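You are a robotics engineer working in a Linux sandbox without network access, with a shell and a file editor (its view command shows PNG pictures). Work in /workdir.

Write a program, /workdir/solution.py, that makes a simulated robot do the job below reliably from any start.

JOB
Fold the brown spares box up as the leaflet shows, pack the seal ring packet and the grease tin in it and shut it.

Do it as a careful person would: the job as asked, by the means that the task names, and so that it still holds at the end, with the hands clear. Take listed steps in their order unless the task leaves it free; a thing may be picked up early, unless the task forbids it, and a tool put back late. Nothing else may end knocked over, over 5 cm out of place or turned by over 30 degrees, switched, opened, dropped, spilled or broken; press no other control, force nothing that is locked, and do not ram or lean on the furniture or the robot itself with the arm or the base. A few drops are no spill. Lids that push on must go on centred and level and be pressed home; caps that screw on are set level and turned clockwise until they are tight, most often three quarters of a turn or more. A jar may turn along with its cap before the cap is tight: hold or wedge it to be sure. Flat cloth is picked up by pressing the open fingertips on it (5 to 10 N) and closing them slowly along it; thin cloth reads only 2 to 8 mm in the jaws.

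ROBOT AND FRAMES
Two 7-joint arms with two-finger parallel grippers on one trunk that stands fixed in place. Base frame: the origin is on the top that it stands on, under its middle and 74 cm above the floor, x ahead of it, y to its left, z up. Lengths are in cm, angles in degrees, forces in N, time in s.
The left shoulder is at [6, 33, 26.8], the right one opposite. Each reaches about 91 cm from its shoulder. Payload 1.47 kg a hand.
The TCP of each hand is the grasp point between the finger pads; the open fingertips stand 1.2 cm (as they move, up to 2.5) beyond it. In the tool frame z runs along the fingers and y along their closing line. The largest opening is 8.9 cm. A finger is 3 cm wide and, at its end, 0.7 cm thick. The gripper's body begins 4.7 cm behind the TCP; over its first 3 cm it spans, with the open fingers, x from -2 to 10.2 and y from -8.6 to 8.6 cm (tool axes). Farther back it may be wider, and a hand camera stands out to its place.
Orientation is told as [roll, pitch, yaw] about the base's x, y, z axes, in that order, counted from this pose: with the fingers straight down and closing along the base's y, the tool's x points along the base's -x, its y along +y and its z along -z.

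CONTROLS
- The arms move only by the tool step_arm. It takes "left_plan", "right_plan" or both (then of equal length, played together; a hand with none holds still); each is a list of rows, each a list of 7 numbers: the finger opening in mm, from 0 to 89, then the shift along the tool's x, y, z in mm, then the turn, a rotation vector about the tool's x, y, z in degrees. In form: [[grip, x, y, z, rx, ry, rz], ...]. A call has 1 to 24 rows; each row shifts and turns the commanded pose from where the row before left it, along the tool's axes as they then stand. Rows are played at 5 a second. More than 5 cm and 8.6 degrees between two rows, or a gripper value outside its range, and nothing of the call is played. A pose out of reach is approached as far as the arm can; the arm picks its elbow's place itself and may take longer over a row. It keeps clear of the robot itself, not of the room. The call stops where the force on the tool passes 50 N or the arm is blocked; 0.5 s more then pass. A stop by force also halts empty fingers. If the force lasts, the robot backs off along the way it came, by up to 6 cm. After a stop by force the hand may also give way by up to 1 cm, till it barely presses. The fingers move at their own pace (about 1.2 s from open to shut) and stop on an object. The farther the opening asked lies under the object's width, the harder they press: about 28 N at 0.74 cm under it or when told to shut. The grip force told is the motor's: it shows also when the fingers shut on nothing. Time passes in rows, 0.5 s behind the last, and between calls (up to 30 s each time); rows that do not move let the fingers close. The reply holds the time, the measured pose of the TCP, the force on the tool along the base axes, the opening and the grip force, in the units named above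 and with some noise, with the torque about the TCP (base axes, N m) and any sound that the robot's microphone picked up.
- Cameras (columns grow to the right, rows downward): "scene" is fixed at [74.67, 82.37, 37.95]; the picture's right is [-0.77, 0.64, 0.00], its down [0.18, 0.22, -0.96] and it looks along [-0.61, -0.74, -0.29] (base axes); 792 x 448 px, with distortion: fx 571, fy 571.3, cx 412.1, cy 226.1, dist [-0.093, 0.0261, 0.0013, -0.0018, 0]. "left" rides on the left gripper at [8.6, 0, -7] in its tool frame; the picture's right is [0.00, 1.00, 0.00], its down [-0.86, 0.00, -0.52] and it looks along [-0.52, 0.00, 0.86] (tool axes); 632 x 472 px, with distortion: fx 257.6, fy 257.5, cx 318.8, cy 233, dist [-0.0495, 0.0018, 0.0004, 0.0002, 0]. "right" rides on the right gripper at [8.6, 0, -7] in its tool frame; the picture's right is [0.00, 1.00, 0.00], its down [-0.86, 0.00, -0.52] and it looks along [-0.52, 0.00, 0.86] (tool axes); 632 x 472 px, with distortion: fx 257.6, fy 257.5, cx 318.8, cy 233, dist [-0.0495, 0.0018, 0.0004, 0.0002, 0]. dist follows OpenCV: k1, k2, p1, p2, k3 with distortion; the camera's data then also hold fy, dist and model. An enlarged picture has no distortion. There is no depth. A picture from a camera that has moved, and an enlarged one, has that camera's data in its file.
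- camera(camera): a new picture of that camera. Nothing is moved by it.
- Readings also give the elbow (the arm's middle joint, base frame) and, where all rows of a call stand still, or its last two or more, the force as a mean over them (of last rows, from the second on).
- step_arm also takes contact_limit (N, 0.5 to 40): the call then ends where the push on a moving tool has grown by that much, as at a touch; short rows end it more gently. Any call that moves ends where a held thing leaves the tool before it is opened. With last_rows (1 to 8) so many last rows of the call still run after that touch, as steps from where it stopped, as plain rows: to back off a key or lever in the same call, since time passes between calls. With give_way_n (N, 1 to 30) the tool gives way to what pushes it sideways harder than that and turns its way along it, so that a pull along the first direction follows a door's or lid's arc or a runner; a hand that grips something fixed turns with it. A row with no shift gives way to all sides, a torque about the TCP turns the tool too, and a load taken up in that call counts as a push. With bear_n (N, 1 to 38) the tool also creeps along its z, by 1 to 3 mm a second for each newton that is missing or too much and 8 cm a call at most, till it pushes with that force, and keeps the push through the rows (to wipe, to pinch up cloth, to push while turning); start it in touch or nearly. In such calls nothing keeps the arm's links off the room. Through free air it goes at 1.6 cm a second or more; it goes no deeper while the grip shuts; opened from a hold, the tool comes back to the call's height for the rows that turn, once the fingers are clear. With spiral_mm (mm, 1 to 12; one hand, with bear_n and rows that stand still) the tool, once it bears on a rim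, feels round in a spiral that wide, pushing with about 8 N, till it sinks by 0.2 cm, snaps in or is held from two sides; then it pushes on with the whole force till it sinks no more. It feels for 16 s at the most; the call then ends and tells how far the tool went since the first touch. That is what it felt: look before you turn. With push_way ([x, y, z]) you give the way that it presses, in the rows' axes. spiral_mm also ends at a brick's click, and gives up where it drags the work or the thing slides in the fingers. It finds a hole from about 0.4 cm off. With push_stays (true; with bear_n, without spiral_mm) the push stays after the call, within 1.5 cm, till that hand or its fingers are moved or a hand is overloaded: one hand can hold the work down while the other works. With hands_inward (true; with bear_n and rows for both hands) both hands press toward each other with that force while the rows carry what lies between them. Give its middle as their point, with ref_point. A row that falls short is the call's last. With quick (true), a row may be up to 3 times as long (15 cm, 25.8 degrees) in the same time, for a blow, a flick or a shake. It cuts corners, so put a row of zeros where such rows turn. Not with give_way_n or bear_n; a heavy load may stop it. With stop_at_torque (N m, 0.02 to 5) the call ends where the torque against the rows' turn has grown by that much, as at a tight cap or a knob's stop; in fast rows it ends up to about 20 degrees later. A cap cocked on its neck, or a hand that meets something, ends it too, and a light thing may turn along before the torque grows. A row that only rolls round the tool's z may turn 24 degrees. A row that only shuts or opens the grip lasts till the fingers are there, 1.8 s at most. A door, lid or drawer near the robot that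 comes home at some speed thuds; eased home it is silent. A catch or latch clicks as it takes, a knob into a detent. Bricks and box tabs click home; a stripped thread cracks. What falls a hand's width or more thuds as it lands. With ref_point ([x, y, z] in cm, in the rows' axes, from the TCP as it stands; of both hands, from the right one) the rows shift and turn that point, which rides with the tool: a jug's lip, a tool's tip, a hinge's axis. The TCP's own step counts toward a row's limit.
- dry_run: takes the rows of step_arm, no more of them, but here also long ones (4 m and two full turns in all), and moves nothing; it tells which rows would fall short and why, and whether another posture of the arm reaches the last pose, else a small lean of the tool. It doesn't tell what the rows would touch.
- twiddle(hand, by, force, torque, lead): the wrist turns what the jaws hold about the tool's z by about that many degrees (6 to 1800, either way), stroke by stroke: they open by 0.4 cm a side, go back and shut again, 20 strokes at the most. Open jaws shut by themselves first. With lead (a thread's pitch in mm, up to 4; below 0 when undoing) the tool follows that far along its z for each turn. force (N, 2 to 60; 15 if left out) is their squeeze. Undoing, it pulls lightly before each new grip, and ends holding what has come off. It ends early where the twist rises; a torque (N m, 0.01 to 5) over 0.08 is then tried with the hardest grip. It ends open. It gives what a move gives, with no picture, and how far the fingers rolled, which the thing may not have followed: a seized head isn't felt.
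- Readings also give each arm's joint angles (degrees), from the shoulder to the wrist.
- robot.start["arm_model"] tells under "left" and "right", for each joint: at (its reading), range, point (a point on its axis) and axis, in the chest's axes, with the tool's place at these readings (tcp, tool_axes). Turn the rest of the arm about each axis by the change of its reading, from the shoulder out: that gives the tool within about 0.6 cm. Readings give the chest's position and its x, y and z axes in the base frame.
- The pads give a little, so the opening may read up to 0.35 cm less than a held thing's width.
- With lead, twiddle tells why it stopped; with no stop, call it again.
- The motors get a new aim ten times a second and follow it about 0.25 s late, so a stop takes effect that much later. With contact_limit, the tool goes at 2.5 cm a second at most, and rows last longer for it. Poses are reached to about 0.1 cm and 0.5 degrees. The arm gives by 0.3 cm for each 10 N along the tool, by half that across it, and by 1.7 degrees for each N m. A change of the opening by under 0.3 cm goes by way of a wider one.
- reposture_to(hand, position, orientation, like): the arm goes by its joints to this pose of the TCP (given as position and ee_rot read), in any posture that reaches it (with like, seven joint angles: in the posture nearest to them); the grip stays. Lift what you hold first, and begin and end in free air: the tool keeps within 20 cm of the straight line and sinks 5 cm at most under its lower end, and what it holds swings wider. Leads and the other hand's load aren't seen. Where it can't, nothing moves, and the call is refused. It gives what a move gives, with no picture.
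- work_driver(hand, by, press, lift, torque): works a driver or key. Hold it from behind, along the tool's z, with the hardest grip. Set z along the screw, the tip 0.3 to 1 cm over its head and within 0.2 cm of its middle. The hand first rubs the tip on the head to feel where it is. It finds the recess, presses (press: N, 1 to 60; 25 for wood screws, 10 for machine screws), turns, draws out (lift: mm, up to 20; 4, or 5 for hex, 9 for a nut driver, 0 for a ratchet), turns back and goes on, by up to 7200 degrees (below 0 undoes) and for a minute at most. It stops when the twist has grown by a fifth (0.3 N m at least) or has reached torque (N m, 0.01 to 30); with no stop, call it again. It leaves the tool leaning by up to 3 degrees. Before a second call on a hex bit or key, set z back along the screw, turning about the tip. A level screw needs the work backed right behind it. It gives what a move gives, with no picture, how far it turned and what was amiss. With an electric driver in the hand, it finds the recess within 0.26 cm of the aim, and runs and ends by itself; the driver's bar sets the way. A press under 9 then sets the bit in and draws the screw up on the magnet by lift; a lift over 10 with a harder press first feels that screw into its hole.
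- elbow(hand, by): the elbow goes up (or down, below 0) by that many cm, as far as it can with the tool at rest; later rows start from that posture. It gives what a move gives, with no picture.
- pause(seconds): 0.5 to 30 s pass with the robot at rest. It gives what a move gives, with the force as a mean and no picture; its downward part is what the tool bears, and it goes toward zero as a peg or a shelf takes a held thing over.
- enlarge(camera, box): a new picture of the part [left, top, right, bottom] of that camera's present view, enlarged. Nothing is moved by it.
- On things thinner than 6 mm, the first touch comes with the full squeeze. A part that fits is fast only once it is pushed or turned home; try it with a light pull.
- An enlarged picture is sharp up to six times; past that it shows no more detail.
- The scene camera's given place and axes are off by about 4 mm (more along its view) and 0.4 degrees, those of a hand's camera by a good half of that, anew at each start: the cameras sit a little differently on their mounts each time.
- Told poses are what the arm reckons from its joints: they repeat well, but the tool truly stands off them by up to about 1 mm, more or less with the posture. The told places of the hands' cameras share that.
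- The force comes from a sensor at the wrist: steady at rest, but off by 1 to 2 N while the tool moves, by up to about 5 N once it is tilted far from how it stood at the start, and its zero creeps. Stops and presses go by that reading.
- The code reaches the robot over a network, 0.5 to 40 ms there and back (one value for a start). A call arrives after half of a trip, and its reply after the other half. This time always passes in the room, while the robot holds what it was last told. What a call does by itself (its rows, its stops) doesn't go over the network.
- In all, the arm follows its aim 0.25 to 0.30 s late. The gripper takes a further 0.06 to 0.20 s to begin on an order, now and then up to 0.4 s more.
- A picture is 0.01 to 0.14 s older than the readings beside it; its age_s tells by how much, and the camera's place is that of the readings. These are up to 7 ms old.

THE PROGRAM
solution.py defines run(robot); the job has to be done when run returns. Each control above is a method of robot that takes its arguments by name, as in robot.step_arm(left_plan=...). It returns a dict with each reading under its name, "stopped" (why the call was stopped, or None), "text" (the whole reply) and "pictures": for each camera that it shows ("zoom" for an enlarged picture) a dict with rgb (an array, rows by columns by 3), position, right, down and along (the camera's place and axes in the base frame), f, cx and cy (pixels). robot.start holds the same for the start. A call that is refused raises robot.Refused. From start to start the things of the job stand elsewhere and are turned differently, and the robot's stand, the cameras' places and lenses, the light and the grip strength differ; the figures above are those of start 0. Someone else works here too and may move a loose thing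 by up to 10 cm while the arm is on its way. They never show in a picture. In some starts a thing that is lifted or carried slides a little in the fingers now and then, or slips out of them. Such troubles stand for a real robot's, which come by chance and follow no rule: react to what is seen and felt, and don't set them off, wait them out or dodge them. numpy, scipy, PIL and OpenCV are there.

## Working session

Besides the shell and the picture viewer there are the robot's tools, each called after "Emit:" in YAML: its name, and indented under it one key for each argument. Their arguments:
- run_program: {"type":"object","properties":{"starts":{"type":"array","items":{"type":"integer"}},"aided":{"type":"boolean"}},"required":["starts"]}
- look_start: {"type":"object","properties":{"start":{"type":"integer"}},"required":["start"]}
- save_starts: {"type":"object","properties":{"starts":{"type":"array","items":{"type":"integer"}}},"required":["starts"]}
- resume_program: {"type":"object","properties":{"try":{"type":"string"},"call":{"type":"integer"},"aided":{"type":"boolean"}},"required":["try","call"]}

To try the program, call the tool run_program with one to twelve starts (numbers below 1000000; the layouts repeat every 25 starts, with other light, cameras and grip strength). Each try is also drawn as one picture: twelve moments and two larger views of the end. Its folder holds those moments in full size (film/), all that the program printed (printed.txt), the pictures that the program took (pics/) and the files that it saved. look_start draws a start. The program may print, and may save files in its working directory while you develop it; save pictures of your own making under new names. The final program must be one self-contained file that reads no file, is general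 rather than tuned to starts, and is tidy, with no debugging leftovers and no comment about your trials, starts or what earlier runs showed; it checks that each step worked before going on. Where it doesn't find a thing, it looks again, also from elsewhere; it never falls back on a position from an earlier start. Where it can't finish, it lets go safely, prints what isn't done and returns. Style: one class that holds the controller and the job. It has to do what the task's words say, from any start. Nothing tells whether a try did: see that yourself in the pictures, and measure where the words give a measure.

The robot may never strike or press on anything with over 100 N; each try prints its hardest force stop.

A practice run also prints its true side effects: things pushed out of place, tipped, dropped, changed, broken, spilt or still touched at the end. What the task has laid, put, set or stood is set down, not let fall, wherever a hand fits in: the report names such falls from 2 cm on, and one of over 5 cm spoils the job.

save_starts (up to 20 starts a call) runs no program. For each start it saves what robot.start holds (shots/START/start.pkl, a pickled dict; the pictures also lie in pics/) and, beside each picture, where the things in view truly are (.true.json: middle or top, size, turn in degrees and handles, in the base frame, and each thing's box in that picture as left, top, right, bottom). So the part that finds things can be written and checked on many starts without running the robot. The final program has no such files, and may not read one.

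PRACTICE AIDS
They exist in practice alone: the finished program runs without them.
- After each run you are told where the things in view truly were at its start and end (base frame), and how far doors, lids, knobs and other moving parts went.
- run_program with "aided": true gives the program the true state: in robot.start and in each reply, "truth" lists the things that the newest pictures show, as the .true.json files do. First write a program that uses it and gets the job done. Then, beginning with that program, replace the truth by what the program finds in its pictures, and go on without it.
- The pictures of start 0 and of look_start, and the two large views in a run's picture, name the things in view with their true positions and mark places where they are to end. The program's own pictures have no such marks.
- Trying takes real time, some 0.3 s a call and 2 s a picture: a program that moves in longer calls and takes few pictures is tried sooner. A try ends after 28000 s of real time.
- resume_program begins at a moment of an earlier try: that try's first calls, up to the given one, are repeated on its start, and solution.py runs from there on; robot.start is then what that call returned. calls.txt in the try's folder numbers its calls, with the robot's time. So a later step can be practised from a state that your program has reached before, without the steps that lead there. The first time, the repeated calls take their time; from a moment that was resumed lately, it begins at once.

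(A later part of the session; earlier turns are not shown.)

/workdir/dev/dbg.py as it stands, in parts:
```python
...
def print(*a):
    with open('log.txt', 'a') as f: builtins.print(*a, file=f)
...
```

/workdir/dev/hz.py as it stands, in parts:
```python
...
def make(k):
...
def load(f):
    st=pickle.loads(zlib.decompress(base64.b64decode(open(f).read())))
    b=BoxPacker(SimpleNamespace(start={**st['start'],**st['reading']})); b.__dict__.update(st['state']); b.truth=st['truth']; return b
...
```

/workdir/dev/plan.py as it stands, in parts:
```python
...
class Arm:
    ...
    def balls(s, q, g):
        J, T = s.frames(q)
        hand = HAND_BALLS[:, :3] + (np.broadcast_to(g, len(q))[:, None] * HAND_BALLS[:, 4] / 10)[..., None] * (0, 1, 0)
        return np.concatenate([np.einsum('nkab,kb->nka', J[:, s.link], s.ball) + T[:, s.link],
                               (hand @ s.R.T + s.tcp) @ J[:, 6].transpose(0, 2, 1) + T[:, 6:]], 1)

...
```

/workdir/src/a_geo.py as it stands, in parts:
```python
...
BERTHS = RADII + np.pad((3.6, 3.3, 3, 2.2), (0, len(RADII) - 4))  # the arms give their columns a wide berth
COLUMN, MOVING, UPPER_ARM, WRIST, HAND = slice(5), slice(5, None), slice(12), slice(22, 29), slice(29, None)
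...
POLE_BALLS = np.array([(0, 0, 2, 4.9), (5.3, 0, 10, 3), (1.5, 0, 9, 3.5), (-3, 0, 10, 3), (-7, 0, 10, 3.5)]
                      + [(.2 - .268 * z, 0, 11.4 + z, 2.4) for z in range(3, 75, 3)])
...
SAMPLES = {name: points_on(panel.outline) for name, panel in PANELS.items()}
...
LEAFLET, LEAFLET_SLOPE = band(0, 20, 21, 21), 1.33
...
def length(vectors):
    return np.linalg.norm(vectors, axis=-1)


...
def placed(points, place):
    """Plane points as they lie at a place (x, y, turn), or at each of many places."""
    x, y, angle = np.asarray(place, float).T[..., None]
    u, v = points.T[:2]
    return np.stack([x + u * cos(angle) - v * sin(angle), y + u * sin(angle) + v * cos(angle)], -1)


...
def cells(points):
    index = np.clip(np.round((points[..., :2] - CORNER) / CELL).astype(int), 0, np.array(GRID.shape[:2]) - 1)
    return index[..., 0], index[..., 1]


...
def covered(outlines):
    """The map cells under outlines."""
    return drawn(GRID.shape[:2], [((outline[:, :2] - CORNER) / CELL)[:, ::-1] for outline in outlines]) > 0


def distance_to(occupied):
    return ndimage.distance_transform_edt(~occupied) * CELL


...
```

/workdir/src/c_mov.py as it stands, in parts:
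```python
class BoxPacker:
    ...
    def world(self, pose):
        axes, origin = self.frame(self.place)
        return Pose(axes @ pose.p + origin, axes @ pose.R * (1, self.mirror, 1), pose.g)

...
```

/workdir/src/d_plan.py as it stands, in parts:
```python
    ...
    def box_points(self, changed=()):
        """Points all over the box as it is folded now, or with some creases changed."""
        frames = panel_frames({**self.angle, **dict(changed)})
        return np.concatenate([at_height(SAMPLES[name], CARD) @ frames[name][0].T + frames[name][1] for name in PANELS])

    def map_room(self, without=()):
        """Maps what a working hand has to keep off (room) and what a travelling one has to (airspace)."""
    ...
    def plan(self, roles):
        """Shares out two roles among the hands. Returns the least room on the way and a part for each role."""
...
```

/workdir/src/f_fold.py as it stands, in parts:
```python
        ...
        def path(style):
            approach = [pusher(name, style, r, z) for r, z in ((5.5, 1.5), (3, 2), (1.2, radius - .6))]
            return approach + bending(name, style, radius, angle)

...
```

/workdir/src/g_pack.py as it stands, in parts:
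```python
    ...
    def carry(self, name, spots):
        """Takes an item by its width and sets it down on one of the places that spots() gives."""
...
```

```bash
cd /workdir && dev/c 060 1,18 | cut -c1-420; bash dev/l 060_start5 | tail -22 | cut -c1-200; bash dev/l 060_start8 v | sed -n 3,60p | cut -c1-140
```

```text
== 1 #17 @18,12,-19 
raise sides: #82 @20,13,-23 nS=46/44 nBE=0/-5 
far side: #105 @20,14,-30 fS=58/58 
move box: #198 @24,-3,-7 nS=75/82 nFE=0/-49 touch205 #214 nS=82/82 nFE=83/-46 #239 nFE=130/-46 
far back ear: #278 fS=76/76 disturbed 272 [0. -2.7 0.] touch284 #292 fS=78/79 #317 fS=74/73 fBE=96/92 
square sides: #370 disturbed 362 [-0.6 -2.5 1.5] FORCE389 !stopped in row 4 (left hand): the force on the tool passed i #397 fS=78/79 nFE=130/-40 
pack tin: r-0.1 #695 
shut lid: r1.3 #735 @22,-8,-14 err[-1.3 0. -2.3] B=18/1 BW=83/86 L=73/86 FL=85/91 nS=76/66 nFE=90/-21 nBE=96/159 nG=94/11 s[1.5 4.] g[0.1 3.8] 
move box: r1.0 touch741 #747 err[-0.9 0.9 0.] B=8/1 BW=100/86 nBE=96/149 s[1.4 3.9] g[0. 3.6] r1.0 touch753 #761 err[-0.8 0.9 -1.] s[1.4 3.9] g[0. 3.6] rf r1.0 touch769 #775 err[-0.6 0.7 0.] s[1.4 3.9] g[0. 3.6] touch781 #787 err[-0.4 0.7 -0.] s[1.4 3.9] g[0.1 3.6] touch793 #800 err[-0.9 0.8 -0.5] nFE=90/-25 s[1.3 3.9] g[0. 3.6] !things are not where they were seen. #805 err[-0.9 0.7 -1.] s[1.3 3.9] g[0. 3.6] 
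move box: r1.0 touch815 #822 err[-0.6 0.6 -0.7] nS=76/70 nFE=90/-28 nBE=96/146 s[1.3 3.7] g[0.1 3.5] r0.7 touch831 #837 err[-0.7 0.5 -1.4] L=73/83 nS=76/74 nFE=90/-37 nBE=96/133 s[1.2 3.7] g[0.1 3.5] touch846 #853 err[-0.6 0.5 -0.5] s[1.2 3.6] g[0.1 3.4] r0.6 touch859 #865 err[-0.6 0.5 -1.1] nBE=96/130 s[1.1 3.5] g[0. 3.4] touch872 #878 err[-0.6 0.3 -1.1] nFE=90/-41 nBE=96/124 s[1. 3.6] g[0. 3.4] !things are not wher
move box: r1.0 touch893 #901 err[-0.9 0.5 -1.4] s[1. 3.6] g[0. 3.4] r1.0 touch909 #917 err[-0.7 0.5 -0.4] nS=76/78 s[0.9 3.6] g[0. 3.4] touch925 #934 err[-0.8 -0. 0.1] B=38/1 BW=88/81 L=73/59 FL=85/75 nFE=90/-46 nBE=96/99 nG=94/16 s[0.8 3.6] g[0. 3.5] r0.9 touch941 #947 @22,-10,-8 err[-1.2 -1.9 -1.6] B=46/0 BW=74/82 nS=76/83 nFE=90/-59 s[0.6 3.7] g[-0.1 3.6] touch953 #961 err[-1.2 -2.2 -0.8] FL=85/68 nFE=90/-65 s[0.6
move box: touch973 #983 err[-1.5 -2.3 -1.6] BW=67/82 FL=85/65 nS=76/86 s[0.6 3.5] g[-0.2 3.4] touch991 #999 err[-1.5 -2.6 -3.1] s[0.6 3.4] g[-0.2 3.2] touch1007 #1015 err[-1.4 -2.5 -2.9] s[0.6 3.4] g[-0.3 3.1] r1.1 touch1023 #1030 err[-1.2 -3.3 -2.5] B=34/0 BW=45/82 FL=85/61 s[0.5 3.3] g[-0.3 3.] #1048 err[-1.5 -2.6 -2.] B=49/0 BW=67/82 s[0.5 3.3] g[-0.3 3.] disturbed 1036 [0.2 1.8 2.8] !things are not where they wer
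move box: touch1064 #1072 err[-1.5 -3. -2.] s[0.5 3.1] g[-0.3 2.6] #1085 err[-1.6 -3. -3.5] s[0.5 3.1] g[-0.3 2.6] disturbed 1080 [-1.1 0.9 -7.5] #1102 err[-1.4 -2.7 -1.7] s[0.5 3.1] g[-0.3 2.6] disturbed 1092 [-0.9 1.4 -7.4] #1117 err[-1.4 -2.7 -2.] s[0.5 3.1] g[-0.3 2.6] disturbed 1107 [0.4 -1.1 -10.6] r1.0 touch1123 #1131 err[-1.3 -2.8 -4.1] s[0.5 2.7] g[-0.3 2.2] !things are not where they were seen. #1135 err[-1
move box: #1147 err[-1.7 -2.8 -2.9] s[0.5 2.7] g[-0.3 2.2] disturbed 1141 [0. -0.1 -7.5] r1.0 touch1153 #1162 err[-1.7 -2.8 -3.3] s[0.5 2.7] g[-0.3 2.1] touch1170 #1178 err[-1.5 -2.7 -4.3] s[0.4 2.4] g[-0.5 1.9] r1.0 touch1184 #1192 err[-1.4 -2.8 -3.8] s[0.4 2.4] g[-0.6 1.8] touch1199 #1207 err[-1.7 -2.9 -3.3] s[0.4 2.4] g[-0.6 1.6] !things are not where they were seen. #1211 err[-1.7 -2.9 -2.3] s[0.4 2.4] g[-0.6 1.6
move box: touch1223 #1231 err[-1.4 -3.3 1.1] B=59/0 s[0.4 2.3] g[-0.6 1.4] r1.0 touch1237 #1243 err[-1.1 -3.4 1.] s[0.3 2.2] g[-0.7 1.4] touch1249 #1256 err[-1.2 -3.7 1.4] s[0.2 1.7] g[-0.6 0.8] rf #1278 err[-1.4 -3.1 -0.1] s[0.2 1.7] g[-0.6 0.8] disturbed 1266 [-0.3 -3.2 -1.8] touch1288 #1300 @23,-8,-12 err[-1.8 -3.2 -3.6] B=50/0 s[-0.1 1.5] g[-1. 0.4] !things are not where they were seen. #1306 err[-1.4 -2.7 -4.7] 
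move box: touch1316 #1324 err[-1.4 -2.7 -2.8] s[-0.1 1.4] g[-1.1 0.3] touch1330 rf #1341 err[-1.4 -2.9 -1.1] s[-0.2 1.3] g[-1.1 0.2] #1360 err[-1.5 -2.6 -2.1] s[-0.2 1.3] g[-1.1 0.2] disturbed 1353 [-1.2 0.9 -8.1] touch1368 #1376 err[-1.5 -2.8 -3.1] s[-0.2 1.2] g[-1.1 0.] touch1382 #1390 err[-1.1 -2.6 -2.9] B=42/0 s[-0.3 1.1] g[-1.1 -0.2] !things are not where they were seen. #1393 err[-1.1 -2.6 -2.1] s[-0.3 1.1] g[-
move box: touch1401 #1409 err[-1.6 -2.9 -2.6] s[-0.3 1.] g[-1.2 -0.3] r1.1 touch1415 #1421 err[-1.3 -3. -2.4] BW=74/82 s[-0.4 0.6] g[-1.2 -0.8] touch1427 #1434 err[-1.6 -2.7 -2.1] s[-0.4 0.5] g[-1.2 -1.] touch1444 #1450 err[-1.1 -2.4 -2.] s[-0.5 0.4] g[-1.2 -1.2] touch1458 #1464 err[-1.2 -2.5 -1.1] BW=67/82 s[-0.5 0.3] g[-1.2 -1.4] !things are not where they were seen. #1468 err[-1.2 -2.5 -1.6] s[-0.5 0.3] g[-1.2 -1.
move box: touch1478 #1486 err[-1. -1.2 -0.7] s[-0.6 0.1] g[-1.2 -1.5] touch1492 #1500 err[-1. -1.3 -0.7] s[-0.6 0.] g[-1.3 -1.8] touch1506 #1512 err[-1.1 -1.5 -1.2] s[-0.7 -0.1] g[-1.3 -1.9] touch1520 #1527 err[-0.7 -1.4 -0.4] s[-0.8 -0.3] g[-1.3 -2.] touch1533 #1539 err[-1. -1.5 -0.3] B=42/0 s[-0.8 -0.5] g[-1.3 -2.4] !things are not where they were seen. #1542 err[-1. -1.6 -0.] s[-0.8 -0.5] g[-1.3 -2.4] 
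move box: touch1552 #1559 err[-1.2 -1.5 -2.6] s[-0.9 -0.6] g[-1.3 -2.5] touch1567 #1575 err[-0.9 -1.7 -1.4] s[-0.9 -0.7] g[-1.4 -2.8] touch1583 #1589 err[-0.7 -1.4 0.4] s[-1. -0.8] g[-1.4 -2.9] touch1595 #1603 err[-0.9 -1.1 -1.] B=35/0 s[-1. -1.] g[-1.4 -3.] touch1609 #1615 err[-1.2 -1.1 -1.7] B=42/0 s[-1.1 -1.1] g[-1.4 -3.2] !things are not where they were seen. #1618 err[-1.1 -1.1 -1.7] s[-1.1 -1.1] g[-1.4 -3.2] EN
== 18 #18 @15,-12,183 s[-0.5 -0.2] 
raise sides: r0.4 FORCE43 !stopped in row 3 (right hand): the force on the tool passed  #51 @13,-13,191 fS=49/52 nS=15/16 s[-0.5 -0.2] g[-0.5 0.4] 
raise sides: FORCE66 !stopped in row 4 (left hand): the force on the tool passed i #75 @11,-14,196 g[-0.5 0.4] 
set packet aside: r0.3 #128 
move box: #169 @20,12,175 err[-0.6 -0.2 0.5] 
move box: #335 !could not move the box. #339 
near side: #395 @22,12,176 nS=54/54 nFE=0/-6 
set packet aside: r0.1 #444 
move box: #467 @26,9,162 r1.4 #497 nS=73/73 nFE=84/83 
move box: #547 @23,12,168 nS=73/77 touch555 #565 fFE=84/78 touch572 #578 #604 fS=75/74 fFE=84/65 fBE=96/92 
set tin aside: r0.6 #626 
move box: #645 @24,21,168 fS=75/79 #670 nS=73/71 nBE=98/95 
square sides: room 0.3 -> [23. 18. 174.] 2.0 2s END t1121 real 1091 cpu 117
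  #201 t372 [19. -1.5 183.5] err [-0. -0.1 0.1] fS=79/79 fBE=96/92
FOLD THE NEAR BACK EAR
  room 1.4 [(l, ((0, 0), 0, 45)), (r)]
  #224 t413 [19. -1.5 183.5] err [-0. -0.1 0.1] nBE=96/94
SQUARE THE SIDES
  room 0.5 -> [23. 9. 174.] 2.4 1s
SET THE SEAL RING PACKET ASIDE
  room -0.3 [(l, array([10. , -40. , -176.5])), (r)]
   SHORT 233 ["ow 1: the arm would meet the robots body; short by 2.9 cm and 0.0 degrees)"]
Trying to set the seal ring packet aside: an arm fell short.
  #241 t435 [19. -1.5 183.5] err [-0. -0.1 0.1] 
SET THE SEAL RING PACKET ASIDE
  room -0.2 [(l, array([10. , -40. , -176.5])), (r)]
   SHORT 249 ["ow 1: the arm would meet the robots body; short by 2.9 cm and 0.0 degrees)"]
Trying to set the seal ring packet aside: an arm fell short.
  #256 t458 [18.9 -1.5 183.5] err [-0.1 -0.1 0.1] 
SET THE SEAL RING PACKET ASIDE
  room 0.5 [(l, array([10. , -39.9, -176.5])), (r)]
   SHORT 264 ["ow 1: the arm would meet the robots body; short by 2.4 cm and 0.0 degrees)"]
Trying to set the seal ring packet aside: an arm fell short.
  #271 t481 [19. -1.6 183.4] err [0. -0.2 -0.1] 
END t481 real 554 cpu 33
RAISE THE SIDES
  room 2.8 [(l, (0, 180, -15)), (r, (0, 0, 0))]
     . 31 l[0. 0.2 0.] r[-0.4 0.3 1.] [0.1 0. -0.]
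     . 32 l[22.1 -1. -2.2] r[-2. -1.4 4.2] [0.6 0.1 0.5]
     . 33 l[36.6 -0.7 -0.1] r[-12.2 0.2 2.3] [0.5 0. 0.5]
     . 34 l[38.8 -0.3 -0.1] r[-14.6 -1. 3.6] [0.5 0. 0.5]
     . 35 l[41.3 -1. -0.1] r[-15.6 0.6 2.3] [0.5 0. 0.5]
     . 36 l[18.5 1.1 4.7] r[-18.9 -1.5 4.1] fS=31 nS=28 [-0.1 -0.1 0.5]
     . 38 l[19.6 0.9 -2.2] r[0.2 -0. -0.1] fS=14 nS=12 [0.5 0.2 1.1]
     . 40 l[4.5 -0.1 2.1] r[-3.9 -0.1 0.5] fS=90 [0. 0.2 1.1]
     . 42 l[25.7 2.2 -0.7] r[-32.1 -2.6 18.2] fS=92 nS=42 nBE=-4 [1.3 0.5 1.7]
     . 44 l[-0.2 0.1 0.] r[0.3 -0. -0.1] fS=53 nS=22 nBE=-1 [1. 0.2 1.1]
  #51 t100 [18. 16.5 8.8] err [-0.1 -0.1 0.1] fS=52/53 nS=22/22
RAISE THE SIDES
  room 2.8 [(l, (0, 0, -15)), (r, (0, 0, 0))]
     . 61 l[0.3 -0.1 -0.1] r[-0.5 -0.5 1.6] [0.1 0.1 -0.1]
     . 63 l[3. -0.2 1.4] r[-2.3 0.1 1.9] fS=81 [-0.8 -0. -1.3]
     . 65 l[27.2 4.4 -0.3] r[-34.3 -4.5 18.9] fS=92 nS=43 nBE=-4 [1.3 0.4 -0.1]
     . 67 l[0.1 0.2 -0.2] r[0.1 0.2 0.2] fS=54 nS=22 nBE=-1 [1. 0.2 -0.7]
  #78 t160 [19. 16.6 8.2] err [-0. 0. 0.2] nS=48/22
FOLD THE FAR SIDE
  room 2.8 [(l, (7.5, 180, 0)), (r)]
     . 91 r[-0.1 -0.4 1.2] [0. -0. -0.2]
     . 92 r[-1.3 -3.5 9.7] [0. -0. -0.2]
     . 93 r[-0.7 -3.8 11.9] [0. -0. -0.2]
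     . 94 r[-1.2 -3.4 15.5] [0. -0. -0.2]
     . 95 r[-1.2 -3.4 15.5] [0. -0. -0.2]
     . 96 r[-0.8 -0.4 14.] [0. -0. -0.2]
     . 97 l[3.8 0.7 2.1] r[-0.9 -0.2 13.7] fS=134 [0. 0. 0.4]
     . 99 l[0.1 -0.1 -0.5] r[-0.9 -0.2 13.5] fS=79 [0. 0. 0.4]
  #107 t209 [18.9 16.5 8.4] err [-0.2 -0. -0.2] fS=77/78
FOLD THE NEAR SIDE
  room 2.8 [(r, (-4, 0, 15)), (l)]
     . 119 l[0. 0.2 -0.1] [0.2 0. 0.2]
     . 120 l[0.1 3.4 11.9] [0.2 0. 0.2]
     . 121 l[0.6 2.3 12.5] [0.2 0. 0.2]
     . 122 l[-1. 1.5 15.] [0.2 0. 0.2]
     . 123 l[-1. 2.5 18.] [0.2 0. 0.2]
     . 124 l[-0.2 1. 17.7] [0.2 0. 0.2]
     . 125 l[5.8 -1. 16.2] r[-0.1 0.1 -0.1] [2.3 0.5 0.2]
     . 127 l[5.4 -0.9 16.1] r[0. 0. -0.1] [2.2 0.5 0.2]
  #133 t252 [20.8 17.2 8.6] err [-0.1 0.1 0.] nS=25/21
RAISE THE SIDES
  room 2.3 [(l, (-4, 180, 0)), (r, (-4, 0, 0))]
     . 142 l[-0.3 0.1 0.2] r[-0.1 -1.2 3.4] [0.1 -0.1 -0.]
     . 144 l[0.6 0.1 0.4] r[-0.4 -1.4 2.8] fS=84 [-0.5 -0.1 -1.1]
     . 146 l[25.4 7. 0.3] r[-38.6 -6.2 19.3] BW=-2 fS=92 nS=45 nBE=-4 B=3 [1.3 0.4 0.6]
     . 148 l[-0.3 0.2 0.] r[0.2 0.1 0.] BW=-0 fS=78 nS=24 nBE=-2 B=0 [2. 0.3 1.1]
  #156 t301 [22.8 17.5 9.9] err [-0. 0. 0.1] nS=22/24
END t301 real 360 cpu 16
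```

```bash
cd /workdir && cat dev/hz.py dev/flow.py dev/ed.py; grep -h "^table" runs/0[5-6]*/log.txt -H | sed 's/runs\///; s/\/log.txt//; s/\[array.*//' | sort -t't' -k3 | awk -F: '{split($1,a,"start"); if(!s[a[2]]++) print a[2], $2}' | sort -n; nproc
```

```text
import glob,json,pickle,sys,time,os
os.environ['OMP_NUM_THREADS']=os.environ['OPENBLAS_NUM_THREADS']='1'
exec(''.join(open(f).read() for f in sorted(glob.glob('/workdir/src/*.py'))))
np.set_printoptions(precision=1,suppress=True,linewidth=190)
def make(k):
    T={x['name']:x for f in glob.glob('/workdir/shots/%d/pics/*.true.json'%k) for x in json.load(open(f))['things']}
    b=BoxPacker(SimpleNamespace(start=pickle.load(open('/workdir/shots/%d/start.pkl'%k,'rb'))))
    P=lambda n:np.r_[T[n]['centre'][:2],T[n]['yaw']] if n in T else np.r_[25,-30*b.mirror,0.]
    b.place=P('brown spares box'); b.mirror=np.sign(cos(b.place[2])); b.place[2]=(b.place[2]+90)%360-90
    b.items={n:P(n) for n in ITEMS}
    if 'leaflet' in T: l=P('leaflet'); b.leaflet=np.r_[placed(np.array([[0,-10.]]),l)[0],l[2]]; far=b.leaflet[0]+21
    else: b.leaflet=np.r_[b.place[0]-27,b.place[1],90]; far=max(27,b.place[0]+7,*(p[0]+3 for p in b.items.values()))
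    b.table=(GRID[...,0]<far); b.unknown=(GRID[...,1]*b.mirror>46)&((GRID[...,0]>28)&(far>45)|(GRID[...,0]<-5)&(GRID[...,1]>55))
    return b
AFTER={1:dict.fromkeys(SIDES,50),3:dict.fromkeys(SIDES,77),7:{**dict.fromkeys(FRONT_EARS+BACK_EARS,88),**dict.fromkeys(SIDES,72)},8:dict.fromkeys(SIDES,78),9:dict.fromkeys(SIDES+FRONT,90),13:dict.fromkeys(WINGS,48),15:dict.fromkeys(WINGS,92),16:{'flap':77}}
def advance(b,i):
    b.angle.update(AFTER.get(i+1,{})); b.locked=i>=9
    if i==16:
        n='seal ring packet'; s=b.free_spots(n)[2]; A,o=b.frame(b.place); b.items[n]=np.r_[A[:2,:2]@s[:2]+o[:2],b.place[2]+90]; b.packed.add(n)
if __name__=='__main__':
  for k in map(int,sys.argv[1:]):
    b=make(k); out=[]; t=time.time()
    for i,s in enumerate(b.steps()):
        b.map_room([s.item]); out.append(b.plan(next(s.action()))[0]); advance(b,i)
    print('%2d'%k,' '.join('%4.1f'%x if x>-5 else '  --' for x in out),b.place,'%.0fs'%(time.time()-t),flush=True)
import zlib,base64
def load(f):
    st=pickle.loads(zlib.decompress(base64.b64decode(open(f).read())))
    b=BoxPacker(SimpleNamespace(start={**st['start'],**st['reading']})); b.__dict__.update(st['state']); b.truth=st['truth']; return b
def why(b,h,q=None,field=None):
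    q=b.posture(h) if q is None else q; B=b.body(h,q); out=[]
    def near(A,C,ia=0):
        d=length(A[:,None,:3]-C[:,:3])-A[:,3:]-C[:,3]; i,j=np.unravel_index(d.argmin(),d.shape); return '%.1f(%d,%d)'%(d.min(),i+ia,j)
    f=free_around(b.room if field is None else field,B[5:,:3])-B[5:,3]
    print(h,q[0],'other',near(B[5:],b.body(OTHER[h]),5),'pole',near(B[5:],POLE_BALLS,5),'wrist',near(B[WRIST],B[UPPER_ARM],22),'hand',near(B[HAND],B[UPPER_ARM],29),'field %.1f(%d)'%(f.min(),f.argmin()+5))
import sys; sys.path.insert(0,'/workdir/dev')
from hz import *
for k in map(int,sys.argv[1:]):
    b=make(k); out=['%d@%.0f,%.0f,%.0f:'%(k,*b.place)]; t=time.time()
    for i,s in enumerate(b.steps()):
        if i!=11:
            b.map_room([s.item]); r=b.plan(next(s.action()))[0]; ok=b.well_placed(b.place)
            if s.creases and (r<ENOUGH or not ok):
                p=b.better_place(s,r if ok else -9)
                if p is not None:
                    swept=covered([placed(b.box_points()*(b.mirror,1,1),at) for at in np.linspace(b.place,p,5)]); b.bare=b.table&~b.unknown
                    for n in ITEMS:
                        if n not in b.packed and distance_to(swept)[cells(placed(ITEMS[n],b.items[n]))].min()<2:
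                            b.map_room([n]); pr,parts=b.plan(next(b.carry(n,partial(b.parking,n,swept)))); out.append('<%s%.1f>'%(n[0],pr))
                            if parts: b.items[n]=b.in_base_frame(parts[0].style)
                    b.map_room(); out.append('[%.0f,%.0f,%.0f;%.1f]'%(*p,b.plan(next((b.slide if i else b.drag)(p)))[0])); b.place=p; b.map_room([s.item]); r=b.plan(next(s.action()))[0]
            out.append('RSsEeBbQFLK_WGgfpth'[i]+('%.1f'%r if r<1.5 else ''))
        advance(b,i)
    print(*out,'%.0fs'%(time.time()-t),flush=True)
import glob,re
def edit(*pairs):
    for a,b in zip(pairs[::2],pairs[1::2]):
        fs=[f for f in sorted(glob.glob('/workdir/src/*.py'))+['/workdir/dev/dbg.py','/workdir/dev/hz.py'] if a in open(f).read()]
        if not fs: print('MISSING:',a[:90]); continue
        s=open(fs[0]).read()
        if s.count(a)>1 or len(fs)>1: print('SEVERAL:',a[:60],s.count(a),fs)
        open(fs[0],'w').write(s.replace(a,b))
def method(name,new):
    for f in sorted(glob.glob('/workdir/src/*.py')):
        s=open(f).read()
        m=re.search(r'^( *)def '+name+r'\(.*?(?=^\1(def |# ----)|^class |^def |\Z)',s,re.S|re.M)
        if m: return open(f,'w').write(s[:m.start()]+(new.strip('\n')+'\n'*(2 if m[1] else 3) if new else '')+s[m.end():])
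    print('MISSING:',name)
0 table [-38.  -42.5] [31.5 79.5] leaflet [-10.5  22.   90. ] 
1 table [-32.5 -47. ] [36.5 79. ] leaflet [-7.5 13.  88. ] 
2 table [-33.  -51.5] [37. 78.] leaflet [-10.    9.5  88. ] 
4 table [-32.5 -47. ] [37.  79.5] leaflet [-9.5 18.  84. ] 
5 table [ -6.5 -80. ] [62.5 47. ] leaflet [ 33.5 -24.  262. ] 
6 table [-28. -52.] [41.5 78.5] leaflet [-6.5 10.  90. ] 
8 table [-37.5 -42. ] [31.5 79.5] leaflet [-9.  21.5 88. ] 
10 table [-32.5 -52. ] [36.5 78. ] leaflet [-10.  10.  90.] 
14 table [-37.5 -41.5] [31.5 79.5] leaflet [-12.5  20.   98. ] 
16 table [ -6.5 -80. ] [59.5 46.5] leaflet [ 40.5 -10.  270. ] 
18 table [ -7. -80.] [57. 47.] leaflet [ 34.5  -7.  258. ] 
20 table [-33.  -67.5] [37. 63.] leaflet [-11.5  -9.   92. ] 
2
```

```bash
cd /workdir && cat > /tmp/t.py <<'E'
import sys; sys.path.insert(0,'/workdir/dev')
from hz import *
for k in range(25):
    T={x['name']:x for f in glob.glob('/workdir/shots/%d/pics/*.true.json'%k) for x in json.load(open(f))['things']}
    s=pickle.load(open('/workdir/shots/%d/start.pkl'%k,'rb')); sc=s['pictures']['scene']['position']
    P=lambda n:'(%.0f,%.0f,%.0f)'%(*T[n]['centre'][:2],T[n]['yaw']) if n in T else '-'
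    print(k,'box',P('brown spares box'),'pk',P('seal ring packet'),'tin',P('grease tin'),'lf',P('leaflet'),'pen',P('marker pen'),'bin',P('parts bin'),[n+P(n) for n in T if not re.match('brown|seal|grease|leaf|marker|parts',n)],'cam %.0f,%.0f'%tuple(sc[:2]))
E
python3 /tmp/t.py; sed -n 228,236p runs/060_start5/calls.txt | cut -c1-200
```

```text
0 box (18,14,12) pk (23,-24,-33) tin (13,-19,-20) lf - pen - bin - [] cam 75,82
1 box (19,12,-19) pk (23,-23,-156) tin (9,-22,-108) lf - pen - bin - [] cam 38,-13
2 box (18,0,-6) pk (28,-30,-175) tin (18,-32,154) lf - pen - bin - [] cam 86,-77
3 box (17,13,-10) pk (20,-15,-133) tin (8,-24,26) lf - pen - bin - [] cam 70,66
4 box (19,9,-2) pk (30,-22,-98) tin (4,-14,108) lf - pen - bin - [] cam 135,151
5 box (16,-2,-175) pk (17,27,19) tin (28,26,-17) lf (43,-26,-99) pen (45,34,-70) bin (49,71,-90) [] cam -16,10
6 box (23,6,38) pk (25,-34,-33) tin (17,-20,-178) lf - pen - bin - [] cam 65,-74
7 box (13,16,2) pk (14,-14,168) tin (15,-22,-174) lf - pen - bin - [] cam 52,-66
8 box (17,16,7) pk (11,-20,-171) tin (4,-10,94) lf - pen - bin - [] cam 73,-44
9 box (21,-12,-174) pk (4,12,53) tin (15,18,-152) lf (48,-8,-89) pen (45,34,-70) bin - [] cam -18,42
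10 box (24,8,1) pk (24,-26,120) tin (12,-23,-118) lf - pen - bin - [] cam 47,-22
11 box (17,-8,-177) pk (4,18,-76) tin (17,26,-47) lf (44,-11,-93) pen (45,34,-70) bin (49,71,-90) [] cam -19,26
12 box (17,12,12) pk (24,-18,-8) tin - lf - pen - bin - [] cam 105,77
13 box (16,-7,173) pk (3,21,29) tin - lf (44,-19,-95) pen (45,34,-70) bin (49,71,-90) [] cam -34,72
14 box (20,12,-8) pk (23,-27,-96) tin (15,-14,-146) lf - pen - bin - [] cam 66,75
15 box (11,-16,2) pk (19,-44,54) tin (8,-53,102) lf - pen (-25,-64,110) bin - [] cam 46,52
16 box (20,-8,175) pk (7,17,114) tin (33,20,16) lf (50,-10,-89) pen (45,34,-70) bin - [] cam -30,47
17 box (17,-10,180) pk (-0,16,-168) tin (17,25,-58) lf (44,-24,-94) pen (45,34,-70) bin - [] cam -32,39
18 box (15,-12,-177) pk (2,15,-104) tin (14,16,-158) lf (44,-9,-102) pen (45,34,-70) bin - [] cam 2,93
19 box (19,17,-4) pk (16,-20,100) tin (2,-11,144) lf - pen - bin - [] cam 58,61
20 box (19,-10,-2) pk (18,-52,145) tin (26,-37,155) lf - pen (-15,-54,110) bin (-19,-91,90) [] cam 63,50
21 box (17,15,19) pk (26,-13,70) tin (16,-14,51) lf - pen - bin - [] cam 86,-105
22 box (19,12,-4) pk (30,-17,-14) tin (9,-15,76) lf - pen - bin - [] cam 69,-45
23 box (24,10,1) pk (11,-23,-178) tin (8,-10,38) lf - pen - bin - [] cam 117,106
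24 box (8,17,-180) pk (-1,47,-115) tin (23,46,-28) lf (37,5,-90) pen - bin - [] cam -25,-39
228 422.2 s reposture_to
229 422.9 s reposture_to
230 424.3 s reposture_to
231 424.3 s camera
232 424.3 s camera
233 425.3 s step_arm
234 426.2 s step_arm
235 427.5 s step_arm
236 430.0 s reposture_to
```

```bash
cd /workdir && bash dev/l 060_start18 | awk '/#75 /{p=1} p' | grep -v "^MOVE\|^  room [0-9.-]* \[(" | cut -c1-170 | head -75
```

```text
  #75 t142 [11.1 -13.9 195.5] err [-0.1 0. -0.2] g[-0.5 0.4]
RAISE THE SIDES
  #103 t204 [12.1 -14. 195.8] err [-0.2 0. 0.] nS=50/22
FOLD THE FAR SIDE
  room -9.0 -> [21.5 12. 174.] 2.7 1s
SET THE SEAL RING PACKET ASIDE
  #128 t248 [12. -13.9 195.9] err [-0.3 0.1 0.2] 
SET THE GREASE TIN ASIDE
  #149 t286 [12.1 -13.9 195.9] err [-0.2 0.1 0.2] 
  #169 t319 [19.5 11.6 174.8] err [-0.6 -0.2 0.5] 
  #188 t341 [19.4 12.1 175.] err [-0.4 -0.1 0.1] 
  #209 t375 [19.7 12.2 174.5] err [-0.2 -0.1 0.2] 
  #229 t402 [19.6 12.1 174.5] err [-0.2 -0. 0.2] 
  #251 t433 [19.6 12.3 174.8] err [-0.1 0. -0.1] 
  #275 t464 [19.4 12.1 174.9] err [-0.2 -0.1 0.] 
  #295 t491 [19.6 11.8 174.6] err [-0.4 -0.1 0.3] 
  #316 t518 [19.2 12.1 175.1] err [-0.4 -0.1 0.3] 
  #335 t545 [19.6 12.1 174.5] err [-0.2 0. 0.2] 
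Trying to fold the far side: could not move the box.
  #339 t548 [19.7 12.2 174.5] err [-0.2 0.1 0.2] 
FOLD THE FAR SIDE
  #367 t600 [19.6 12.1 175.] err [-0.1 -0. 0.1] fS=78/79
FOLD THE NEAR SIDE
  #395 t646 [21.6 11.8 176.2] err [-0.2 -0.1 0.3] nS=54/54 nFE=0/-6
FOLD THE NEAR SIDE
  #422 t693 [21.6 11.8 176.4] err [-0.3 -0.1 -0.2] nS=77/77
FOLD THE NEAR FRONT EAR
  room -9.0 -> [26. 9. 162.] 1.4 16s
SET THE SEAL RING PACKET ASIDE
  #444 t740 [21.6 11.6 176.5] err [-0.3 -0.2 -0.1] 
  #467 t774 [26. 9. 161.8] err [0. -0.1 -0.2] 
  #497 t826 [25.9 9.1 161.8] err [-0.1 -0. -0.2] nS=73/73 nFE=84/83
FOLD THE FAR FRONT EAR
  #522 t871 [26. 9. 161.8] err [0. -0.1 -0.2] fFE=84/82
FOLD THE FAR BACK EAR
  room 0.2 -> [23. 12. 168.] 2.0 3s
  #547 t909 [22.9 11.9 168.] err [-0.2 -0.2 -0.5] nS=73/77
   STOP 555 step_arm stopped in row 2 (left hand): the force on the tool changed by as much as was asked; the commanded pose now li l[0.2 0.9 -0.2]z4.2 r[0.4 -0.2 0.6]z4.
  #565 t937 [23.1 11.9 168.] err [0.1 -0.2 -0.5] fFE=84/78
   STOP 572 step_arm stopped in row 2 (left hand): the force on the tool changed by as much as was asked; the commanded pose now li l[0.4 0.5 -0.3]z3.9 r[1. 0. 0.5]z4.2
  #578 t959 [23.2 11.9 168.] err [0. -0.2 -0.5] 
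  #604 t997 [23.1 12. 168.2] err [-0.1 -0.1 -0.2] fS=75/74 fFE=84/65 fBE=96/92
FOLD THE NEAR BACK EAR
  room -9.0 -> [24.5 21. 168.] 2.8 15s
SET THE GREASE TIN ASIDE
  #626 t1053 [23.1 11.9 168.2] err [-0.2 -0.1 -0.2] 
  #645 t1080 [24.4 20.9 168.] err [-0.1 -0.1 0.1] fS=75/79
  #670 t1121 [24.1 21.1 168.2] err [-0.4 -0.1 0.3] nS=73/71 nBE=98/95
SQUARE THE SIDES
  room 0.3 -> [23. 18. 174.] 2.0 2s
END t1121 real 1091 cpu 117
```

```bash
cd /workdir && cat > /tmp/t.py <<'E'
import sys; sys.path.insert(0,'/workdir/dev')
from hz import *
b=load('runs/060_start5/s224.st'); print(b.items)
p=np.array([23,9,174.]); swept=covered([placed(b.box_points()*(b.mirror,1,1),at) for at in np.linspace(b.place,p,5)])
n='seal ring packet'; b.map_room([n]); r,parts=b.plan(next(b.carry(n,partial(b.parking,n,swept))))
a=parts[0]; print(r,a.hand,a.posture,[ (b.world(x).p, b.world(x).R[:,2], b.world(x).R[:,0]) for x in a.path[:1]])
for s in a.balls[:3]:
    B=np.c_[s,BERTHS]
    def near(A,C,ia=0):
        d=length(A[:,None,:3]-C[:,:3])-A[:,3:]-C[:,3]; i,j=np.unravel_index(d.argmin(),d.shape); return '%.1f(%d,%d)'%(d.min(),i+ia,j)
    print(s[-1],'wrist',near(B[WRIST],B[UPPER_ARM],22),'hand',near(B[HAND],B[UPPER_ARM],29),'fore',near(B[17:22],B[:6],17),'pole',near(B[5:],POLE_BALLS,5))
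E
python3 /tmp/t.py; for c in 231 247 262; do python3 - <<E
import json,glob,re
d='runs/060_start5'
calls=[int(l.split()[0]) for l in open(d+'/calls.txt') if l.split()[-1]=='camera']
pics=sorted(glob.glob(d+'/pics/*.png'),key=lambda f:int(re.findall(r'(\d+)_[a-z]+\.png',f)[0]))
m=dict(zip(calls[::-1],pics[::-1])); j=json.load(open(m[$c][:-3]+'json')); print({k:j[k] for k in ('position','right','down','along') if k in j})
E
done; dev/pc 060_start5 3 1200 231 247 262
```

```text
{'seal ring packet': array([16.9, 27.1, 19. ]), 'grease tin': array([27.9, 26.4,  5.5])}
-3.871546286309931 right [[67.6 42.4 10.7 77.7  5.8 68.7 54.6]] [(array([17.2, 27.2,  2.9]), array([-0.2, -0.1, -1. ]), array([ 0.9,  0.3, -0.3]))]
[15.9 30.8  9.6] wrist 30.4(22,11) hand 44.3(34,11) fore 27.8(18,4) pole 15.0(8,12)
[15.9 30.8  2.6] wrist 30.2(22,11) hand 45.8(29,11) fore 27.6(19,4) pole 14.3(8,11)
[16.3 29.6 10.3] wrist 30.4(22,11) hand 44.3(29,11) fore 27.8(18,4) pole 15.1(8,12)
{'position': [13.67, 25.89, 20.36], 'right': [-0.3244, 0.9459, 0.0009], 'down': [0.9458, 0.3244, 0.0184], 'along': [0.0172, 0.0069, -0.9998]}
{'position': [13.74, 25.78, 20.35], 'right': [-0.3495, 0.937, 0.0036], 'down': [0.9369, 0.3494, 0.016], 'along': [0.0137, 0.0089, -0.9999]}
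{'position': [15.88, 26.6, 20.9], 'right': [-0.3406, 0.9402, -0.0027], 'down': [0.9233, 0.334, -0.1896], 'along': [-0.1774, -0.067, -0.9818]}
```

```bash
cd /workdir; bash dev/s 060_start18 "MOVE THE" 2 9 | cut -c1-160; bash dev/s 060_start18 "FOLD THE NEAR SIDE" 1 12 | cut -c1-160; bash dev/s 060_start5 "FOLD THE FAR BACK" 1 14 | cut -c1-160;  bash dev/s 060_start2 "FOLD THE FAR BACK" 1 8 | cut -c1-220; bash dev/s 060_start2 "FOLD THE NEAR BACK" 1 30 | grep -v "^[0-9]" | cut -c1-220; bash dev/l 060_start1 | sed -n 3,22p | cut -c1-150
```

```text
MOVE THE BOX
  room 2.4 [(r), (l)]
178 r[-0.1 0. -0.2] g31.9 [-1.8 -0.1 1.8]
179 r[-2.3 0.9 7.7] g2.9 fS=89 [-0.1 0.1 0.7]
180 r[-1.4 -0.3 3.6] g3.2 [1.9 0.6 0.1]
181 r[-0.4 -0.2 -0.3] g64.1 fS=53 [0.3 0.6 0.1]
182 r[-0.5 -0.2 0.] g64.1 [0.3 0.6 0.1]
  #188 t341 [19.4 12.1 175.] err [-0.4 -0.1 0.1] 
FOLD THE NEAR SIDE
  room 2.3 [(r, (0, 0, 0)), (l)]
379 l[-0.4 -0.6 3.3] [0.1 0. -0.1]
380 l[-3. -2. 13.8] [0.1 0. -0.1]
381 l[-2.3 -1.4 16.5] [0.1 0. -0.1]
382 l[-2.4 -1.5 16.7] [0.1 0. -0.1]
383 l[-0.7 0.5 15.6] [0.1 0. -0.1]
384 l[3.8 -0.3 11.8] r[-5.4 -0.3 3.8] nS=93 nFE=-7 [2.4 -0.3 1.]
386 l[3.5 -0.3 12.2] r[0.3 0.1 0.2] nS=54 [2.4 -0.3 1.]
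  #395 t646 [21.6 11.8 176.2] err [-0.2 -0.1 0.3] nS=54/54 nFE=0/-6
FOLD THE FAR BACK EAR
  room 1.8 [(r, (((12.0), (12.0)), 0, 225)), (l)]
185 l[-0.1 -0.3 0.9] fS=85 [1.2 0.5 -1.6]
186 l[-1.8 -1.6 7.4] [1.2 0.5 -1.6]
187 l[-2.8 -2.5 9.7] [1.2 0.5 -1.6]
188 l[-2.7 -1. 11.5] [1.2 0.5 -1.6]
189 l[-0.6 -0.3 10.] [1.2 0.5 -1.6]
190 l[-1.3 -1.4 13.] [1.2 0.5 -1.6]
191 l[-1.4 -1. 12.7] r[-0.6 0. 0.] fBE=162 [1.2 0.5 -1.6]
193 l[-1.3 -1. 12.7] r[-0.3 0.1 0.1] fBE=92 [1.2 0.5 -1.6]
  #201 t372 [19. -1.5 183.5] err [-0. -0.1 0.1] fS=79/79 fBE=96/92
FOLD THE FAR BACK EAR
  room 2.7 [(l, ((0, 0), 0, 180)), (r)]
   STOP 158 step_arm stopped in row 2 (right hand): the force on the tool changed by as much as was asked; the commanded pose now 
  #167 t298 [18.6 0.4 -6.4] err [0.2 -0. -0.] s[0.5 0.1] g[0.5 0.]
  room 2.8 [(l, (((12.0), (12.0)), 0, 90)), (r)]
180 r[-0.4 0.3 0.] [-0.2 0. 0.]
181 r[-1.4 -0.6 7.9] [-0.2 0. 0.]
182 r[-1.7 -1.6 10.6] [-0.2 0. 0.]
FOLD THE NEAR BACK EAR
  room 0.6 -> [23. -3. -12.] 2.8 5s
RAISE THE SIDES
  room 2.6 [(l, (-4, 0, 15)), (r, (-4, 180, 0))]
  #57 t114 [19.5 12. -19.4] err [-0.1 -0.2 -0.] fS=54/55 nS=21/15 nFE=0/-3
RAISE THE SIDES
  room 2.0 [(l, (0, 0, 0)), (r, (0, 180, -15))]
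  #82 t163 [20.3 13. -23.1] err [-0.2 -0.1 -0.2] nS=46/44 nBE=0/-5
FOLD THE FAR SIDE
  room 2.8 [(r, (-7.5, 0, 0)), (l)]
  #105 t199 [19.6 14. -30.5] err [-0. 0. 0.2] fS=58/58
FOLD THE FAR SIDE
  room 2.8 [(r, (-7.5, 0, 0)), (l)]
  #128 t236 [19.4 14. -30.9] err [-0.2 -0.1 -0.2] fS=79/79
FOLD THE NEAR SIDE
  room 2.8 [(r, (-7.5, 180, 0)), (l)]
  #154 t274 [19.5 14. -30.] err [-0.1 0. -0.1] nS=75/76
FOLD THE NEAR FRONT EAR
  room -0.7 -> [24.5 -3. -6.] 2.3 4s
SET THE SEAL RING PACKET ASIDE
  room 2.8 [(r, array([28.5, -38.4, -150.])), (l)]
  #177 t313 [19.5 14. -30.] err [-0.1 0. -0.1] 
```

View /tmp/a.png

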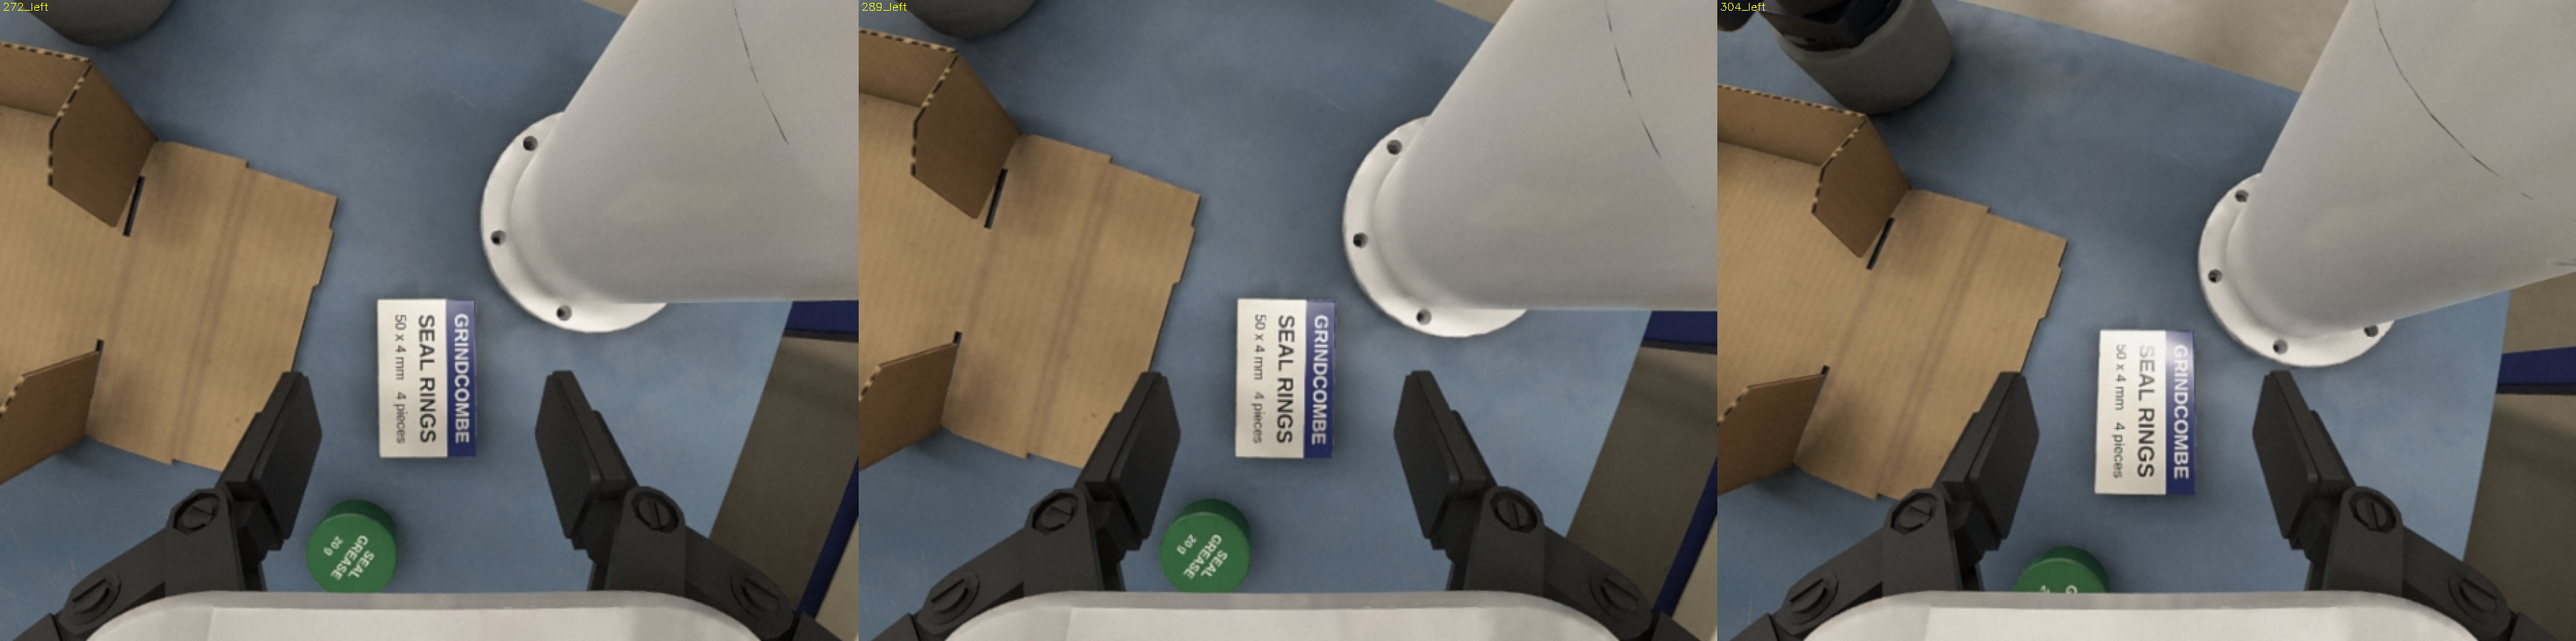

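```bash
cd /workdir && bash dev/l 060_start5 v | sed -n 3,14p | cut -c1-130; bash dev/l 060_start5 | grep "^  #" | head -7 | cut -c1-100; bash dev/l 060_start18 v | sed -n 3,16p | cut -c1-150; cat dev/mk; cat > /tmp/t.py <<'E'
import sys; sys.path.insert(0,'/workdir/dev')
from hz import *
for k in range(25):
    b=make(k); P=np.concatenate([SAMPLES[n] for n in ('near side','near front ear','near back ear')]); W=placed(P*(b.mirror,1),b.place)
    d=lambda f,W=W:length(W-f).min()
    lf=''
    if b.mirror<0:
        A=placed(b.box_points()*(b.mirror,1,1),b.place); lf='leaf %.1f'%distance_to(covered([placed(LEAFLET,b.leaflet)]))[cells(A)].min()
    print(k,'pole %.1f feet %.1f'%(d((0,0)),min(d((6,33)),d((6,-33)))),lf,end=' | ')
E
python3 /tmp/t.py
```

```text
  #16 t29 [15.9 -1.8 185.] err [-0.1 -0.1 0.4] 
RAISE THE SIDES
  room 1.0 [(r, (7.5, 180, 0)), (l, (7.5, 0, 0))]
     . 29 l[0.2 0.5 2.7] r[-0.4 -0.2 4.] [0.1 0.1 -0.4]
     . 30 l[-8.2 -1.1 3.2] r[10.2 -0.9 2.1] [0.1 0.1 -0.4]
     . 31 l[-22.9 -0.1 2.8] r[24.4 0.2 0.3] [-0. 0.1 -0.4]
     . 32 l[-26.4 0.1 2.3] r[26.1 0.2 0.6] [-0.1 0. -0.4]
     . 33 l[-27.8 -0.4 2.4] r[27.6 0.2 0.7] [-0.1 0.1 -0.4]
     . 34 l[-21.2 -1.6 6.] r[19.9 0.5 6.] fS=32 nS=30 [-0.1 0.1 -0.4]
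     . 36 l[-6.1 -0.3 1.] r[5.8 0.1 0.7] fS=14 nS=14 [-0. 0.1 -0.4]
     . 38 l[-4.4 0.1 0.9] r[4.5 0.5 2.1] fS=90 [0.2 0.1 -0.4]
     . 40 l[-39.5 0.1 8.4] r[35.7 1. -0.6] fG=-3 [2.1 0.2 0.1]
  #16 t29 [15.9 -1.8 185.] err [-0.1 -0.1 0.4] 
  #51 t107 [16.9 -1.7 185.5] err [-0.2 -0.1 0.4] fS=50/53 nS=16/13
  #77 t165 [17.8 -1.8 184.5] err [0.2 -0.1 -0.1] nS=48/52
  #99 t202 [17.8 -1.8 184.5] err [-0. -0. 0.5] fS=78/78
  #124 t245 [17.9 -1.9 185.] err [-0. -0.1 0.4] nS=77/78
  #151 t294 [17.9 -1.9 185.] err [-0. -0.1 0.4] nS=74/74 nFE=84/84
  #176 t334 [17.9 -2. 185.] err [-0.1 -0.1 0.4] fS=70/70 fFE=84/81
RAISE THE SIDES
  room 0.4 [(l, (-4, 180, 0)), (r, (-4, 0, 0))]
     . 33 l[1. 0.3 1.5] r[0.1 1.5 5.6] [0.2 0.1 -0.1]
     . 34 l[8.2 0.6 1.8] r[-10.8 -1.5 2.6] [0.1 0. -0.1]
     . 35 l[23.1 0.4 -0.2] r[-24.5 -0.7 2.7] [0.4 0.1 1.]
     . 36 l[26.8 0.1 0.2] r[-30. -0.3 6.2] [0.4 0.1 1.]
     . 37 l[20.3 -1.9 6.3] r[-21.6 1.9 5.2] fS=32 nS=29 [0.5 0. 0.4]
     . 39 l[5.7 0.2 -0.2] r[-5.6 -0.3 0.7] fS=14 nS=12 [0.1 0.1 0.4]
     . 41 l[4.2 0.8 1.7] r[-3.6 -0.5 0.7] fS=90 [0.3 0. -0.1]
   STOP 43 step_arm stopped in row 3 (right hand): the force on the tool passed its limit at 54 N (the readings are from after the l[4.6 0.4 -0.3]z2.7
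     . 43 l[4.5 0.2 -0.5] r[-5.5 -0.6 -2.4] BW=-4 nS=32 nBE=-3 [1.8 0.1 2.7]
Trying to raise the sides: stopped in row 3 (right hand): the force on the tool passed its limit at 54 N (the readings are from after the stop); the c
  #51 t96 [13.4 -13. 190.6] err [-0.4 0. 0.2] fS=49/52 nS=15/16 s[-0.5 -0.2] g[-0.5 0.4]
RAISE THE SIDES
#!/bin/bash
# dev/mk [until-label | max attempts] [state-file] [extra.py]   |   dev/mk final
cd /workdir; cat src/*.py > solution.py
if [ "$1" != final ]; then echo "UNTIL='$1'; STATE='$( [ -n "$2" ] && cat $2)'" >> solution.py; cat dev/dbg.py $3 >> solution.py; fi
python3 -m py_compile solution.py
0 pole 6.4 feet 6.1  | 1 pole 2.6 feet 4.8  | 2 pole 4.0 feet 16.4  | 3 pole 1.8 feet 2.6  | 4 pole 4.5 feet 8.1  | 5 pole 1.4 feet 15.0 leaf 0.5 | 6 pole 7.5 feet 20.9  | 7 pole 1.0 feet 3.0  | 8 pole 4.9 feet 2.6  | 9 pole 5.5 feet 5.8 leaf 1.0 | 10 pole 9.6 feet 11.3  | 11 pole 2.3 feet 8.7 leaf 1.0 | 12 pole 4.9 feet 7.6  | 13 pole 3.0 feet 12.0 leaf 3.2 | 14 pole 4.0 feet 4.5  | 15 pole 1.4 feet 4.1  | 16 pole 6.5 feet 10.7 leaf 4.0 | 17 pole 2.6 feet 8.3 leaf 3.0 | 18 pole 0.4 feet 4.9 leaf 0.5 | 19 pole 5.7 feet 1.3  | 20 pole 5.4 feet 8.2  | 21 pole 6.7 feet 7.5  | 22 pole 4.2 feet 4.8  | 23 pole 9.9 feet 9.2  | 24 pole 2.4 feet 7.9 leaf 4.5 | 
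```

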